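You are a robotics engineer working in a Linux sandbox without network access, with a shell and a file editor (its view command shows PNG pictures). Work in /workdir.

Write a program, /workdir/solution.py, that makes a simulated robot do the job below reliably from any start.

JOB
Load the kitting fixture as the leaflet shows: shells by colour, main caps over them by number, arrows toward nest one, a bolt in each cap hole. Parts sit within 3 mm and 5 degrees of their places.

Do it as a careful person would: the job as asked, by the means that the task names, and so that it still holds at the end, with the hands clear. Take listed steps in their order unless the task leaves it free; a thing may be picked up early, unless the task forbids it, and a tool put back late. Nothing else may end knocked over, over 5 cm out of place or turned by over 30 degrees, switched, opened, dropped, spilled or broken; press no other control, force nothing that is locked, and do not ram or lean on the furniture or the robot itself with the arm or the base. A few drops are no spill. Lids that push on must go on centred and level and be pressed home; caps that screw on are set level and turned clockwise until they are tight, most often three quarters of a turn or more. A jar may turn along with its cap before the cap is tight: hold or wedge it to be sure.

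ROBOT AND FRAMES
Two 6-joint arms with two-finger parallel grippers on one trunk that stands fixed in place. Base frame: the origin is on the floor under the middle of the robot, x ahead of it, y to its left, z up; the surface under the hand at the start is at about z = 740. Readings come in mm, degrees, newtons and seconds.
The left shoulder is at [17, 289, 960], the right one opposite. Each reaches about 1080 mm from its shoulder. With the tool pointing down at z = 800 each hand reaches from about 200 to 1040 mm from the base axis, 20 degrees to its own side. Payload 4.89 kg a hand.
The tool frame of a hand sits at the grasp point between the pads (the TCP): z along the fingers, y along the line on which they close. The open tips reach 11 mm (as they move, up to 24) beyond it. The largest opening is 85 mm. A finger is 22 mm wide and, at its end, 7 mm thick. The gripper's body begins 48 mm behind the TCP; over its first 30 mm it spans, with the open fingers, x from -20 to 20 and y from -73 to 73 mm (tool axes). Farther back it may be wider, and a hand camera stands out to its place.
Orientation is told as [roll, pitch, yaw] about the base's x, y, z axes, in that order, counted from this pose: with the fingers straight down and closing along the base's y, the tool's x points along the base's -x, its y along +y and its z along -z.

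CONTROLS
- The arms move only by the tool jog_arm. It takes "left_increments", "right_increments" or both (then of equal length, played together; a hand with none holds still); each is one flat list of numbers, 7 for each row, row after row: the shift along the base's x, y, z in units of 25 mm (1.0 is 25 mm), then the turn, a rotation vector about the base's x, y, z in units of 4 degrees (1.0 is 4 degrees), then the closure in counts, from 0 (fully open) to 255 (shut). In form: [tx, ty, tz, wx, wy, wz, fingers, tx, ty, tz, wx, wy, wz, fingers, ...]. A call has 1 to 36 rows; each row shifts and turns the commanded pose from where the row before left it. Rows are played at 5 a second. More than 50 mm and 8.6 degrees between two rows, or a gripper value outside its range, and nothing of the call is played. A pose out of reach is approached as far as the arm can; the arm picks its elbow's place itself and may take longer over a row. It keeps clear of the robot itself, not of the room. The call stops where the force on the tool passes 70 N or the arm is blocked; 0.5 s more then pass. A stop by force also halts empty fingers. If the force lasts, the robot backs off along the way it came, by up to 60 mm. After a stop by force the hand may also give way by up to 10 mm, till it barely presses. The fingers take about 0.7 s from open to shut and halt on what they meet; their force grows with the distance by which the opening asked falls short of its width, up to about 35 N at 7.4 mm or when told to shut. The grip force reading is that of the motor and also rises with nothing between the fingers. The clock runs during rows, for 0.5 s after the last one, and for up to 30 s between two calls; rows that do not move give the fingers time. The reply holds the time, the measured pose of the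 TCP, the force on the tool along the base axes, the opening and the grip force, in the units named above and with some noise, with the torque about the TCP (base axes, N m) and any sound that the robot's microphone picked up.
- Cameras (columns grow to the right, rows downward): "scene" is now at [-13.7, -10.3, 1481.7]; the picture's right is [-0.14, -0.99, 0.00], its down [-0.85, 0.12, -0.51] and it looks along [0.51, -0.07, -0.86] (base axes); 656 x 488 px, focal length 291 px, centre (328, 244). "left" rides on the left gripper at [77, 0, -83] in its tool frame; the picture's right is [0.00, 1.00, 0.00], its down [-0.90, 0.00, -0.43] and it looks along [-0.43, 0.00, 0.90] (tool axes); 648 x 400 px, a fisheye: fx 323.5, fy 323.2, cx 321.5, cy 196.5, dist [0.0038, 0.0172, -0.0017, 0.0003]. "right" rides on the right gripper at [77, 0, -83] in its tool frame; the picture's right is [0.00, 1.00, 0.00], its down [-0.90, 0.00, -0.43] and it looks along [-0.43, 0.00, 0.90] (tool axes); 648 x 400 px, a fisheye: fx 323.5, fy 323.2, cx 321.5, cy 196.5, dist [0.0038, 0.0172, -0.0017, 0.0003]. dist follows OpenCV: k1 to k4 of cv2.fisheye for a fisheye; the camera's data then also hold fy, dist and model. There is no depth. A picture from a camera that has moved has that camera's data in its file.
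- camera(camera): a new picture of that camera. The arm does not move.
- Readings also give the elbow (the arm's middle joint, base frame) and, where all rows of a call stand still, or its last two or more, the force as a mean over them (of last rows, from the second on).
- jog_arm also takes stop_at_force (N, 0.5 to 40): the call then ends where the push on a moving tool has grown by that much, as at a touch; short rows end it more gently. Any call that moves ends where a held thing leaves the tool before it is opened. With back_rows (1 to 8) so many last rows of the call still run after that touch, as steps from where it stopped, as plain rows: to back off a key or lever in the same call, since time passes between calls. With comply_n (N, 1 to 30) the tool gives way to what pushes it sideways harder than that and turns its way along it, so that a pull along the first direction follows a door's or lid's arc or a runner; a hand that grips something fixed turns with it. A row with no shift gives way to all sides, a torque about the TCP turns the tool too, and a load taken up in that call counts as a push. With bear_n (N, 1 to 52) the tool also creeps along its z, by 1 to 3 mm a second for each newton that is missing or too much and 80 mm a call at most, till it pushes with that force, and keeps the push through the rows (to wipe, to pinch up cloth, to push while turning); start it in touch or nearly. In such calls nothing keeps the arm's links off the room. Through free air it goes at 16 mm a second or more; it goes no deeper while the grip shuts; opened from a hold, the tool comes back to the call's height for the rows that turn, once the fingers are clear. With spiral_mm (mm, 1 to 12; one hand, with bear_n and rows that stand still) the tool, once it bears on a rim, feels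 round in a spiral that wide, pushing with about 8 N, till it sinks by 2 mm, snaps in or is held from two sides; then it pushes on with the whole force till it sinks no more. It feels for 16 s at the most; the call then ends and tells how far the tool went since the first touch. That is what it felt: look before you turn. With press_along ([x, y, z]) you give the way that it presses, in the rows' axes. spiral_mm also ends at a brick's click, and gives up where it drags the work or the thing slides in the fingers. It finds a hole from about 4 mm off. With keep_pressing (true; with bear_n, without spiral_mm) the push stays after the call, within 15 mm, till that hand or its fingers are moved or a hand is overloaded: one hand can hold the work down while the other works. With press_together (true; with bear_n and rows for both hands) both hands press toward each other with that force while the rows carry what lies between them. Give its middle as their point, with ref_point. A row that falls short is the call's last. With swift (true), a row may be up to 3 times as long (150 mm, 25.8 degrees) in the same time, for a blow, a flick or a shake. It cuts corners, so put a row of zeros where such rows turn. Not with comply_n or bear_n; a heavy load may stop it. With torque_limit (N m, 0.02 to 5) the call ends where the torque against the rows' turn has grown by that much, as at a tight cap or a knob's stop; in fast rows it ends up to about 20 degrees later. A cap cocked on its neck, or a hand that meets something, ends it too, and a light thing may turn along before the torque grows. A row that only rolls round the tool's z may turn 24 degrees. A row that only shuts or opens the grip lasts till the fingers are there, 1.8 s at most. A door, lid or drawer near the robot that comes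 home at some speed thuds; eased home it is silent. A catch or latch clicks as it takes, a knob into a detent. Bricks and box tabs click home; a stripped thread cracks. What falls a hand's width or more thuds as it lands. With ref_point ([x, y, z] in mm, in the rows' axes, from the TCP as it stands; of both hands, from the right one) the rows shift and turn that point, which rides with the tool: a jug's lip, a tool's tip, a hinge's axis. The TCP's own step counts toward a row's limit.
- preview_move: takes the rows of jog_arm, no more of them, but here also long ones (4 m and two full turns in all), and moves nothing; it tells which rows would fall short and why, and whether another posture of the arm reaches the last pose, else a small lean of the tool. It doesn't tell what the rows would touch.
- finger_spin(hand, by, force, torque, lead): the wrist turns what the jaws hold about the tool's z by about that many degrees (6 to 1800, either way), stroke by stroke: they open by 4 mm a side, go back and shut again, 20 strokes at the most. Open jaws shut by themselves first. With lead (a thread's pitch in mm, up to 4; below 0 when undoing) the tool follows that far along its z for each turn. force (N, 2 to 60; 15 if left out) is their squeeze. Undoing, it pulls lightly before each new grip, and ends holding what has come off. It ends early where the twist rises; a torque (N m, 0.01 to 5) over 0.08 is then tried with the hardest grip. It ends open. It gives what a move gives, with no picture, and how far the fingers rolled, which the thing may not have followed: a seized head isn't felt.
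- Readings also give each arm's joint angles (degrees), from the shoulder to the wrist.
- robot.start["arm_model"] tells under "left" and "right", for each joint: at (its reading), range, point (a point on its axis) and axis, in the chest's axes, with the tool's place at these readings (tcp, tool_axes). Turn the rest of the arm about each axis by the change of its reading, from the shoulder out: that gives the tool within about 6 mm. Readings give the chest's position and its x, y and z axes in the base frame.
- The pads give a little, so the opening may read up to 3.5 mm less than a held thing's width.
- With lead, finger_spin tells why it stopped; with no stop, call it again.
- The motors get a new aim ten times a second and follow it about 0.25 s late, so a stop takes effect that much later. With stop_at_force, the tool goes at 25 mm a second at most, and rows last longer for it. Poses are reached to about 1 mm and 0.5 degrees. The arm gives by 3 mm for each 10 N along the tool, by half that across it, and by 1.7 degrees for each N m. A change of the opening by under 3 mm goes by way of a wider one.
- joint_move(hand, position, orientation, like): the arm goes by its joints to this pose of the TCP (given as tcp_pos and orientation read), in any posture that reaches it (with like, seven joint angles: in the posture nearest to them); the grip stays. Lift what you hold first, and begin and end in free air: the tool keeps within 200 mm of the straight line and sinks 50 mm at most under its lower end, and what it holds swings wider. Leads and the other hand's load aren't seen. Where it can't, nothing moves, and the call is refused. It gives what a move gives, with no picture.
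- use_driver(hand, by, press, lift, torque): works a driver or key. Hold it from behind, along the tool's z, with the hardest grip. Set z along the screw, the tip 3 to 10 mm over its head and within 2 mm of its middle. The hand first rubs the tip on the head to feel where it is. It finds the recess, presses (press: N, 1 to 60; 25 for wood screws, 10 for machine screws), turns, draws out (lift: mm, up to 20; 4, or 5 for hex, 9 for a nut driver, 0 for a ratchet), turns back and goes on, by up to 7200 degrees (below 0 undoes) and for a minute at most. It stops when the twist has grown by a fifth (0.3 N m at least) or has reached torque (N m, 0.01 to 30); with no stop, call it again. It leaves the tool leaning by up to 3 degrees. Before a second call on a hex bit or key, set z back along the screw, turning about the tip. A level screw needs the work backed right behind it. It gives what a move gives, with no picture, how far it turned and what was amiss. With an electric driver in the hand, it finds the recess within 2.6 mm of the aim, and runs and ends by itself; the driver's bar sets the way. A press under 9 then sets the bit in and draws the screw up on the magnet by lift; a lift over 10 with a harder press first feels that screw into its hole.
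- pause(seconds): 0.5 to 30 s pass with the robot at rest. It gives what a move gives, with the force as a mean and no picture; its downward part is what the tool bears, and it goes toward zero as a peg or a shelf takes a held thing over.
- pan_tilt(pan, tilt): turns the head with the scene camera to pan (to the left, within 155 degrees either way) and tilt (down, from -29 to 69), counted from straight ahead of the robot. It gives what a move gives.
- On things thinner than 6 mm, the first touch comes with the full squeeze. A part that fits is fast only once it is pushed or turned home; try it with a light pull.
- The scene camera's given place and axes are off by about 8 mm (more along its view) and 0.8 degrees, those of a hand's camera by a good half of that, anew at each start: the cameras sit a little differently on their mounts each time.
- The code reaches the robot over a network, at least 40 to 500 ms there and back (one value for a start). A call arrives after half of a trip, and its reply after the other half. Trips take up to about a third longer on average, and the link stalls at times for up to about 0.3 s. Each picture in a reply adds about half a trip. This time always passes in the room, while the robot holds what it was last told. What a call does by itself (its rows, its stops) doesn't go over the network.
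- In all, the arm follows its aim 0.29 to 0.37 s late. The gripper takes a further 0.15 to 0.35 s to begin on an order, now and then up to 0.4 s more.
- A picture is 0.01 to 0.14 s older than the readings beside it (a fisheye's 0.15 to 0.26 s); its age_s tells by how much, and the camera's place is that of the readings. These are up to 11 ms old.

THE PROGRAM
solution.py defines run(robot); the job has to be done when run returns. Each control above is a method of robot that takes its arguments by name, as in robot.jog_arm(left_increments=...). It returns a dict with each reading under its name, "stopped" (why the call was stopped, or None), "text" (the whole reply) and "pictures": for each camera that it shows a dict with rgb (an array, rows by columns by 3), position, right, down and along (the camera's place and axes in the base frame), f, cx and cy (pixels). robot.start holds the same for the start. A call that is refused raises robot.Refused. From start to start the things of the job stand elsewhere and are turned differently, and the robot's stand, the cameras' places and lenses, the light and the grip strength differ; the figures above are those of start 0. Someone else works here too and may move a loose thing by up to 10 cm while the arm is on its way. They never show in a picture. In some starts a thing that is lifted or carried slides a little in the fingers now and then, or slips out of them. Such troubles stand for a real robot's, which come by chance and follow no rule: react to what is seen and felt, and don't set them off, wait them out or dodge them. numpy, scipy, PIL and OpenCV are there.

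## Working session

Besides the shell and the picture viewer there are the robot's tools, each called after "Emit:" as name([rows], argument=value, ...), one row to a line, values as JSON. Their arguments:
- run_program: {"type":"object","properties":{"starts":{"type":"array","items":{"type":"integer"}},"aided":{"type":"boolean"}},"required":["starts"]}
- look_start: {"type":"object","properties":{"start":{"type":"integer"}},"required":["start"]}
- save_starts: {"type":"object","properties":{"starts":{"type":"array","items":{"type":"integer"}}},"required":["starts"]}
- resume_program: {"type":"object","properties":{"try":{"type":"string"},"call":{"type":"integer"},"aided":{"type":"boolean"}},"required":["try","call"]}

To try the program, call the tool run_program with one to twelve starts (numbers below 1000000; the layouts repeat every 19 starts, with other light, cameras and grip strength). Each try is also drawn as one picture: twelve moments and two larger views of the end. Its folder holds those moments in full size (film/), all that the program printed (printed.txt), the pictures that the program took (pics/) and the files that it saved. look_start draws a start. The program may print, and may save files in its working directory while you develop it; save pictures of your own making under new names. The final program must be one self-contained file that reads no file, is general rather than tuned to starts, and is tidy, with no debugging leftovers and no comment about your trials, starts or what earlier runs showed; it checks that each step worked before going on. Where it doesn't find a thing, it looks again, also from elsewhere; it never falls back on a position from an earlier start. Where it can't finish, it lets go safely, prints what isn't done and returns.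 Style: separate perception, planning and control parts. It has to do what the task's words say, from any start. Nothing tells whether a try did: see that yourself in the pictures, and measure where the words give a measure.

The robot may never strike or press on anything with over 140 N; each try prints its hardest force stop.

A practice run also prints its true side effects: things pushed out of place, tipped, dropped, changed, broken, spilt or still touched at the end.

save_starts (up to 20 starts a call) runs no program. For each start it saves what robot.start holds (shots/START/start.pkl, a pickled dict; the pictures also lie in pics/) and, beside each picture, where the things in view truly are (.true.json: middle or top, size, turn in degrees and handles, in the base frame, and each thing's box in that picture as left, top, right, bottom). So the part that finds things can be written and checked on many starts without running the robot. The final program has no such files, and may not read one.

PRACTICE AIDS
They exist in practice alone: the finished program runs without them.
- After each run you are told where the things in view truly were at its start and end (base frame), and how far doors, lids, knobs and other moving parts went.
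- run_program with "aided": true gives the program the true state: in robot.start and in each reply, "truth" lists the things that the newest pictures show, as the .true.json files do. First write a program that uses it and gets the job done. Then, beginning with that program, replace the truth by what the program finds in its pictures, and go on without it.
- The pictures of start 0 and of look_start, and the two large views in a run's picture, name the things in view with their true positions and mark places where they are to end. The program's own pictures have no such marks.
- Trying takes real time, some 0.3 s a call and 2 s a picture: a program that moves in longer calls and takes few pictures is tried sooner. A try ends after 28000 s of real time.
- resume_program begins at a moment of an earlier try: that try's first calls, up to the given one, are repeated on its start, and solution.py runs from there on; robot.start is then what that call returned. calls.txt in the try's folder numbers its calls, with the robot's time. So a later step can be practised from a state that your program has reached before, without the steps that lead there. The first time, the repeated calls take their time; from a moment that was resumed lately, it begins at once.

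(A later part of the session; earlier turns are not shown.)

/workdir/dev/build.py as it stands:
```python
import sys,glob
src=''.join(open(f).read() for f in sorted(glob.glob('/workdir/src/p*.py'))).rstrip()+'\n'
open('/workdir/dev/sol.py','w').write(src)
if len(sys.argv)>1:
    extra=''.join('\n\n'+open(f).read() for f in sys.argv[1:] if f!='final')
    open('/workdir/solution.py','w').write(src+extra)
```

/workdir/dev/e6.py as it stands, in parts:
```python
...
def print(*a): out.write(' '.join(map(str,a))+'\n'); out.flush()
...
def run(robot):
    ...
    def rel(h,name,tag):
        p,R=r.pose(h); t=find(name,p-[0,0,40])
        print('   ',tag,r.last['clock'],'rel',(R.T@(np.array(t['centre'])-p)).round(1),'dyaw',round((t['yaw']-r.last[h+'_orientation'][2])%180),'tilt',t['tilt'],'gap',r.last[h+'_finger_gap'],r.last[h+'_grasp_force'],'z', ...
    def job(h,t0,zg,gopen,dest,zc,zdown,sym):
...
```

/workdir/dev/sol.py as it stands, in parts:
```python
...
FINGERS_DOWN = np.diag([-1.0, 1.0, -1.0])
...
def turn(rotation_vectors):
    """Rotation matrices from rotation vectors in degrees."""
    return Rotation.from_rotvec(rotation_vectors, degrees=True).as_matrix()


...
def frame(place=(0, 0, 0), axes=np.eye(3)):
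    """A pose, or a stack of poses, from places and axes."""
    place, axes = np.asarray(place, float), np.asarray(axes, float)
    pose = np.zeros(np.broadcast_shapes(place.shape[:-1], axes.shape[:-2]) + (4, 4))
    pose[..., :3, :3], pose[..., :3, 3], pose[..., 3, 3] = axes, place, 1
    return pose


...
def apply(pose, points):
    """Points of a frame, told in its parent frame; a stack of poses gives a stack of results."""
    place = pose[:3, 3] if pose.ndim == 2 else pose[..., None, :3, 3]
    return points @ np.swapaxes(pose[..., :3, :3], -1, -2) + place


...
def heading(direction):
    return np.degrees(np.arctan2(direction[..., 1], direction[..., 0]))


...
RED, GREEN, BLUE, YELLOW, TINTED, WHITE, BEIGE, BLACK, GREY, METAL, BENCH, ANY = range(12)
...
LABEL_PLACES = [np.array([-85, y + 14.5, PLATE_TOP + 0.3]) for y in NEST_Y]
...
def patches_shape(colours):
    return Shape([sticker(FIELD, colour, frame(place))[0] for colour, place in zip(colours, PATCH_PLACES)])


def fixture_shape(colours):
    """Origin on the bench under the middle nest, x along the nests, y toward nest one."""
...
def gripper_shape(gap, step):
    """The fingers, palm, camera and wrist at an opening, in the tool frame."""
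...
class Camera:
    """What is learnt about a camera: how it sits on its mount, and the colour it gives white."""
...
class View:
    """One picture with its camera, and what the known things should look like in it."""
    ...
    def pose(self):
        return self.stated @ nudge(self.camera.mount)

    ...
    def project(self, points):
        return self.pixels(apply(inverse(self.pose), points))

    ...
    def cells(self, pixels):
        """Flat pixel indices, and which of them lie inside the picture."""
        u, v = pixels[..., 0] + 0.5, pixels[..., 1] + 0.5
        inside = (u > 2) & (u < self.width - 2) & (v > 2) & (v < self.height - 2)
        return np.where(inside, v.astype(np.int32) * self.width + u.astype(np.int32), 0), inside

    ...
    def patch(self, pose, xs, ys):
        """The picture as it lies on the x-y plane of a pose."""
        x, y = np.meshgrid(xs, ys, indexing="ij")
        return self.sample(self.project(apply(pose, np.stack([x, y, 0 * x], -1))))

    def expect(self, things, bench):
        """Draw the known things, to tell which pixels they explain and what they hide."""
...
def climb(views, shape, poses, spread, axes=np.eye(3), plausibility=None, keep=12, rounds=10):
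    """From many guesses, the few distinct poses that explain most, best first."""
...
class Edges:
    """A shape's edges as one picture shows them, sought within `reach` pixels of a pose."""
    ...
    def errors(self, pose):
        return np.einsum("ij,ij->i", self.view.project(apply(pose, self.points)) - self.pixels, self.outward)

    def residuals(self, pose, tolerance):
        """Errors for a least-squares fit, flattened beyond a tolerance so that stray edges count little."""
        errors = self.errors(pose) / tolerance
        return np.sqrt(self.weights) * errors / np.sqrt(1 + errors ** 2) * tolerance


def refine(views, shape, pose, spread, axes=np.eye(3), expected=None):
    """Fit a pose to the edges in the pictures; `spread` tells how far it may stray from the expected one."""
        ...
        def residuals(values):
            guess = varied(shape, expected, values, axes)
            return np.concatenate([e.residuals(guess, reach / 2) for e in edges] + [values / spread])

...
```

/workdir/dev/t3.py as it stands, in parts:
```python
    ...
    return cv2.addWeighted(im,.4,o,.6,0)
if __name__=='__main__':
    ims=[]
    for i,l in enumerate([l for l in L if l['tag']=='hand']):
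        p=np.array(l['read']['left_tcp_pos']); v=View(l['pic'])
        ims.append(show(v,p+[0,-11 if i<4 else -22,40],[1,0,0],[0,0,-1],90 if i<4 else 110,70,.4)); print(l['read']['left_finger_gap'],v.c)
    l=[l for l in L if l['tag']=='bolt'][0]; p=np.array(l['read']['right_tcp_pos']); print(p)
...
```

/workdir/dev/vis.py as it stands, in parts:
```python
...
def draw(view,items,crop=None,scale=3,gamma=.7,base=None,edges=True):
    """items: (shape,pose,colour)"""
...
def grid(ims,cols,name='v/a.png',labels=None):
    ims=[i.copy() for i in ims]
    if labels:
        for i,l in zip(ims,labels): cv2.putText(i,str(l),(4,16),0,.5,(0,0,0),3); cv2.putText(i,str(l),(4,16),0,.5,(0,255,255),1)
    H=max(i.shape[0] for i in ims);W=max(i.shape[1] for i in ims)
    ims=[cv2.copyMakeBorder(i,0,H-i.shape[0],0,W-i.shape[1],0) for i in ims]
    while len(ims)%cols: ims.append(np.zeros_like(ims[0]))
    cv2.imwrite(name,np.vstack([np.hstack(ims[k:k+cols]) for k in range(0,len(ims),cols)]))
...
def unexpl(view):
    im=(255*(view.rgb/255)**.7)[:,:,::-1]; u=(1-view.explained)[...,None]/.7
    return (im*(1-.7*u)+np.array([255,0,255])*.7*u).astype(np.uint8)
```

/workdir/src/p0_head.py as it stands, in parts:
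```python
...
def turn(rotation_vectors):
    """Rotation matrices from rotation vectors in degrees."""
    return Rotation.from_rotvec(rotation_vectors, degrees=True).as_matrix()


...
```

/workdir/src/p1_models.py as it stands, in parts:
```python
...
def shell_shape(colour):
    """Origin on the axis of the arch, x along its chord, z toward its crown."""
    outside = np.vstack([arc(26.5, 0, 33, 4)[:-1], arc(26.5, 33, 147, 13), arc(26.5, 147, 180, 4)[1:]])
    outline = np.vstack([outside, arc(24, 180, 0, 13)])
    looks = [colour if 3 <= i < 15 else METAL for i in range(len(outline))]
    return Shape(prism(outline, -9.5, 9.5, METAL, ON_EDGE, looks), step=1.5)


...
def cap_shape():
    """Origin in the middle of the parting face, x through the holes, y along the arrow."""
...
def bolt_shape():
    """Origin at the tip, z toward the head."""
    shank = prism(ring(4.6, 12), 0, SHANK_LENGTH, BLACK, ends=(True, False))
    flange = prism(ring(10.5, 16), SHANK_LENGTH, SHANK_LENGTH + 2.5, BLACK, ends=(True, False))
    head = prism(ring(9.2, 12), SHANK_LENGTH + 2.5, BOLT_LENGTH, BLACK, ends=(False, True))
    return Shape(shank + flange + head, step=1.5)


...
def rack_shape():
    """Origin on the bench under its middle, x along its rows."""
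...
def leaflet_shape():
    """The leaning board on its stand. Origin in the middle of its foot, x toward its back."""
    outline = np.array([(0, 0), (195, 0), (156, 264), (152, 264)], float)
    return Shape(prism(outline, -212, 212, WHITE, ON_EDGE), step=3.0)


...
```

View /workdir/v/a.png

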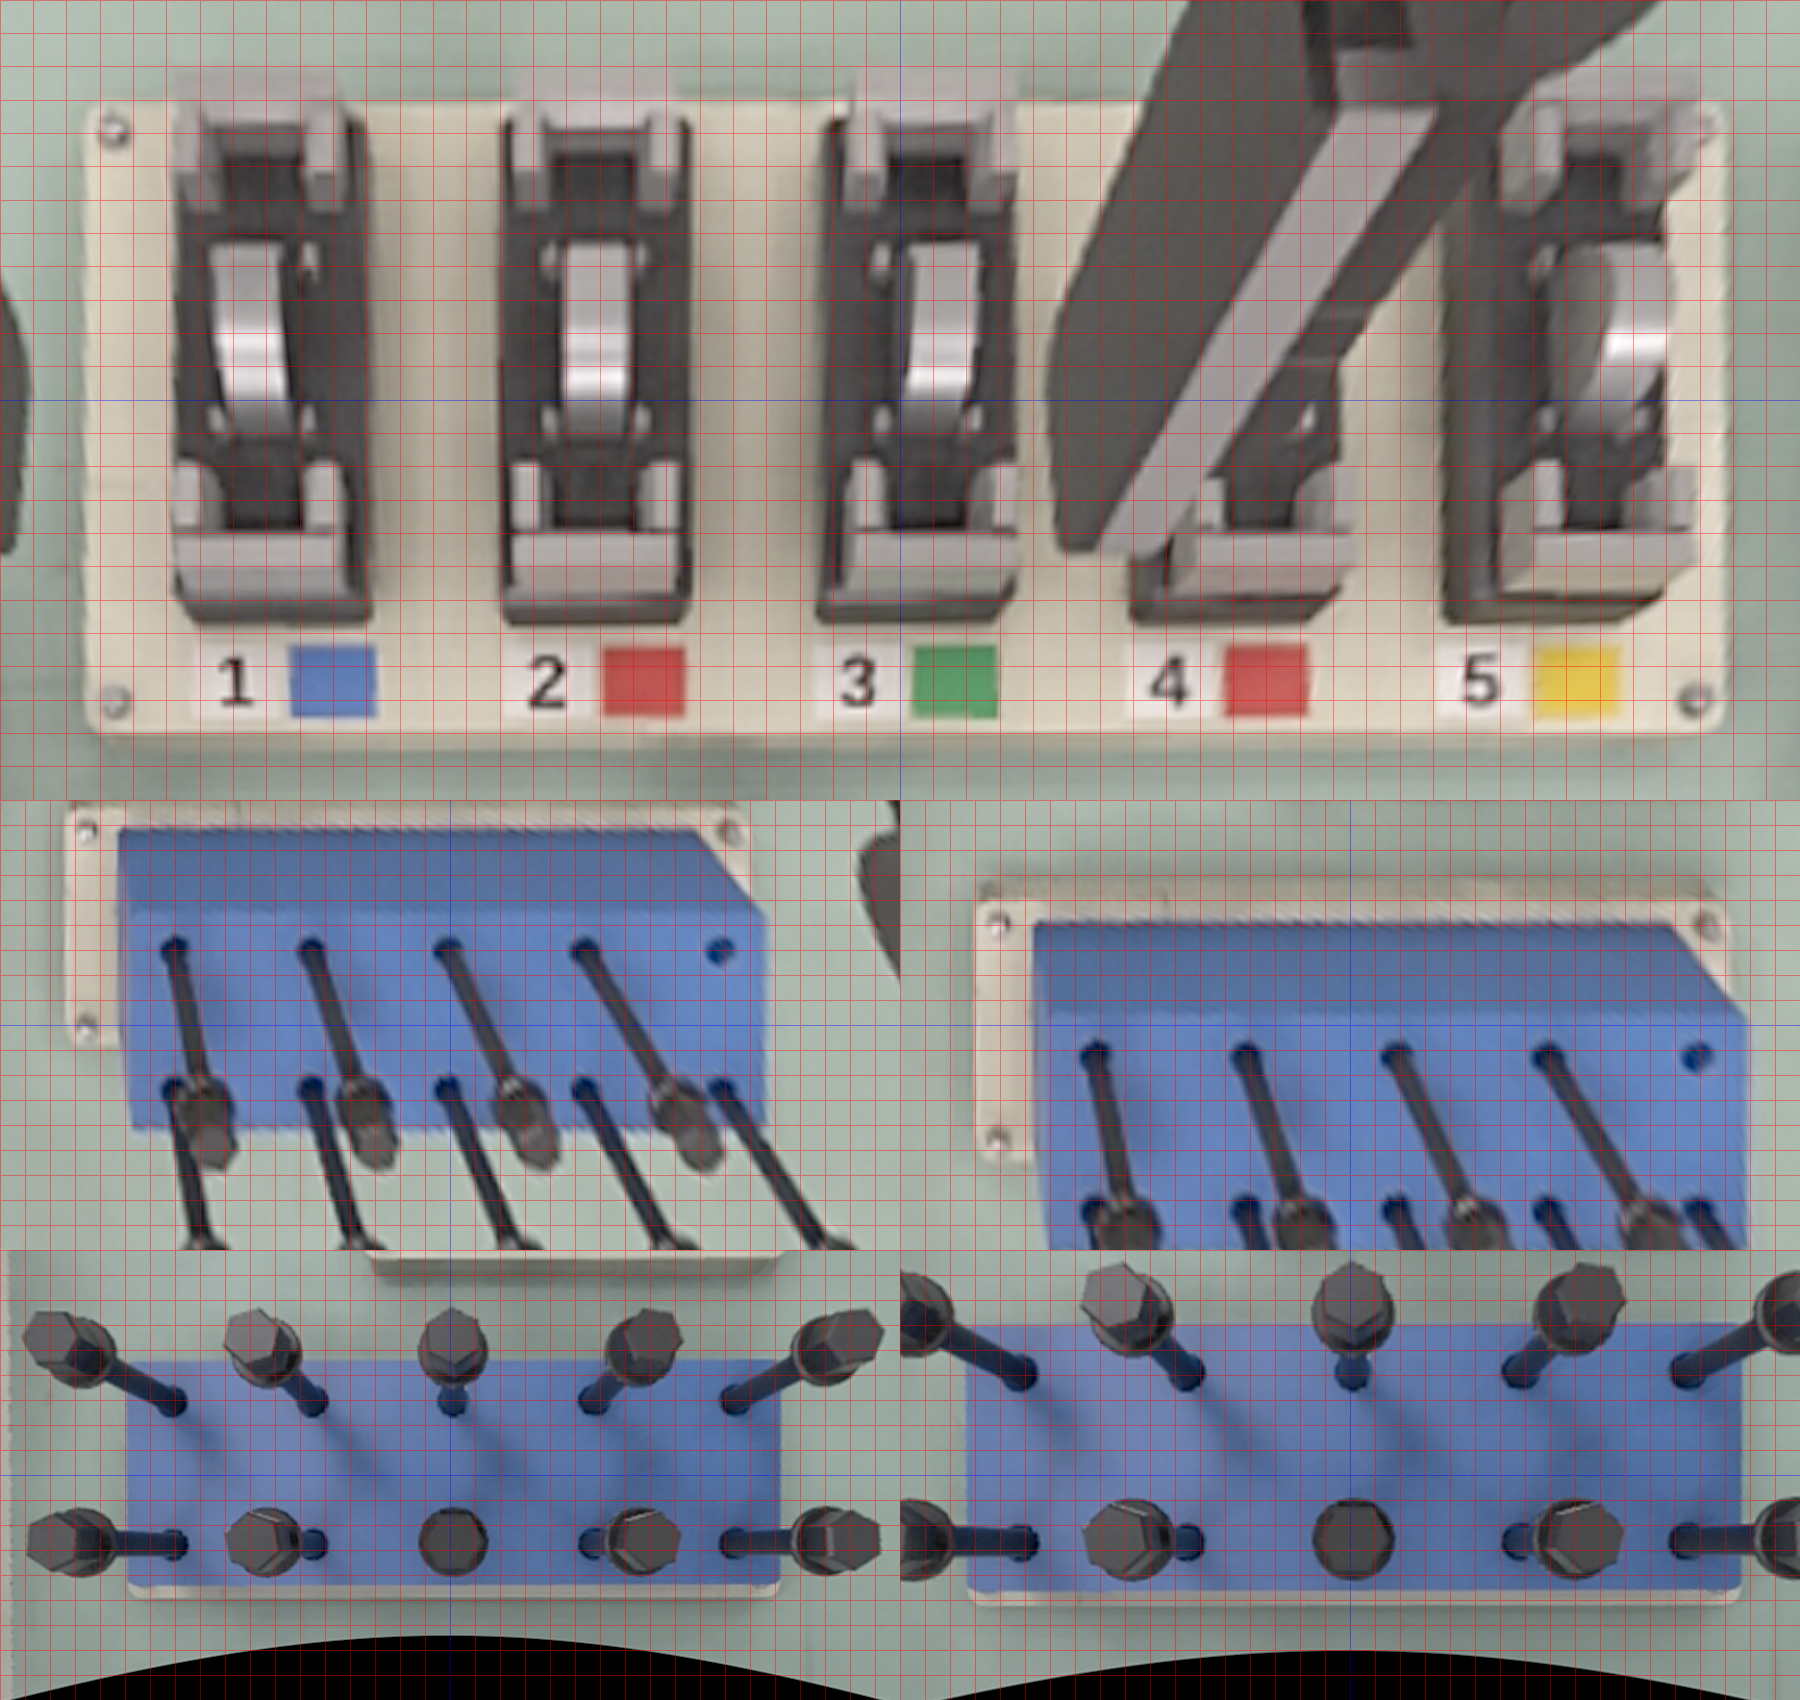

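```bash
cd /workdir && python - <<'E'
s=open('src/p0_head.py').read()
s=s.replace('''    return Rotation.from_rotvec(rotation_vectors, degrees=True).as_matrix()''','''    vectors = np.asarray(rotation_vectors, float)
    return Rotation.from_rotvec(vectors.reshape(-1, 3), degrees=True).as_matrix().reshape(vectors.shape + (3,))''')
open('src/p0_head.py','w').write(s)
E
python dev/build.py && python dev/g2.py
```

```text
74832 0.2624685764312744
4298 2357 0.03601193428039551
35930 0.034837961196899414
0 [195.43 191.94 195.24] [-2.71  7.67  4.21] 0.0 [0.76 0.64 0.61] 0.1
1 [179.56 166.48 160.71] [ -6.43 -16.69  -2.7 ] 0.2 [0.75 0.66 0.64] 0.2
2 [178.48 174.5  165.2 ] [-11.3   -4.15  -1.58] 0.1 [0.74 0.65 0.64] 0.2
3 [214.43 207.07 200.75] [ 3.93 -9.82 -1.28] -0.2 [0.74 0.62 0.61] 0.2
4 [213.69 209.61 208.74] [ 1.74 12.42 -2.38] -0.4 [0.74 0.64 0.64] 0.3
5 [200.86 195.73 186.06] [11.14  1.08  3.48] 0.0 [0.72 0.62 0.61] 0.3
6 [223.62 221.71 221.44] [-7.5  -7.21 -0.34] 0.2 [0.74 0.65 0.63] 0.3
7 [246.68 234.61 224.88] [ 8.22 -3.15  1.38] -0.4 [0.7  0.63 0.66] 0.2
8 [237.33 235.89 232.57] [-5.59  6.4   1.39] -1.2 [0.74 0.61 0.63] 0.1
9 [188.64 186.16 186.54] [-9.69  6.28  0.95] 0.5 [0.72 0.62 0.58] 0.3
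10 [208.23 198.35 180.24] [-4.61  6.1  -0.24] -0.3 [0.72 0.63 0.63] 0.2
11 [201.03 185.73 171.77] [-0.32  4.44  3.25] 0.8 [0.74 0.63 0.64] 0.3
12 [200.06 202.1  206.25] [ 10.92 -11.71   0.63] 0.5 [0.73 0.64 0.62] 0.3
13 [231.22 215.52 210.99] [-4.36  7.86 -0.7 ] -0.1 [0.74 0.64 0.61] 0.1
14 [161.47 158.69 158.56] [ 3.46 -3.49  1.65] -0.1 [0.75 0.62 0.65] 0.2
15 [194.87 192.66 192.07] [ 8.15  3.03 -0.3 ] -0.6 [0.73 0.62 0.6 ] 0.2
16 [222.62 214.26 208.68] [10.43  9.48  1.2 ] 0.2 [0.77 0.64 0.61] 0.1
17 [179.44 182.03 185.53] [10.45  6.82  1.68] -0.3 [0.76 0.65 0.62] 0.1
18 [187.57 178.1  163.05] [3.51 6.74 2.25] -0.3 [0.71 0.62 0.63] 0.2
```

View /workdir/v/a.png

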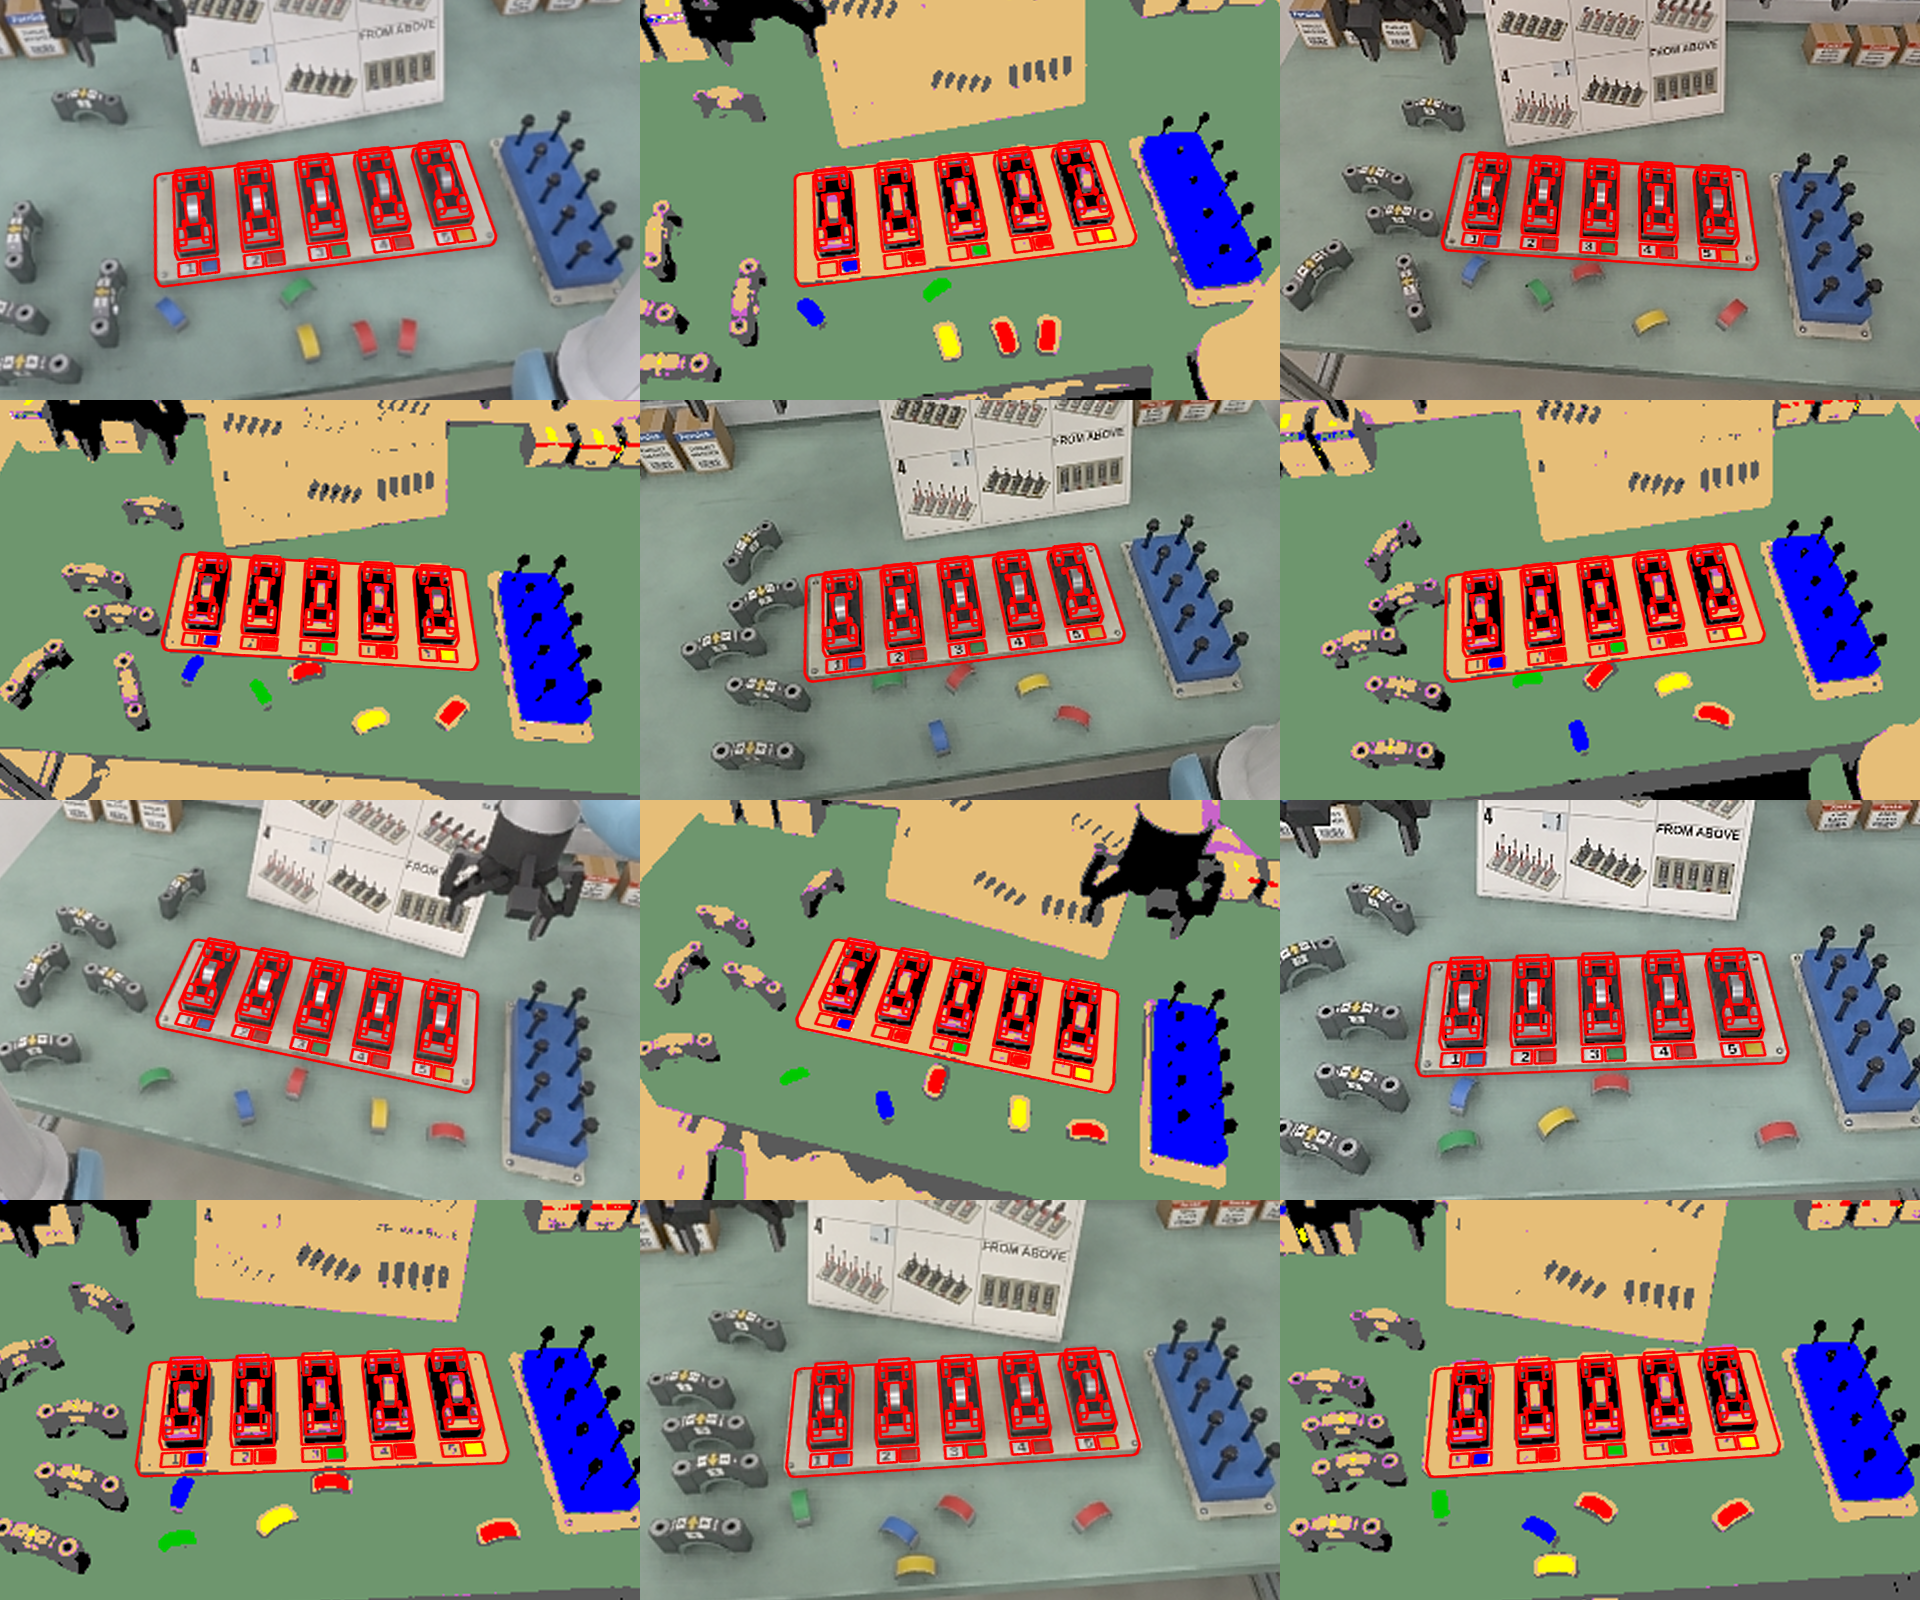

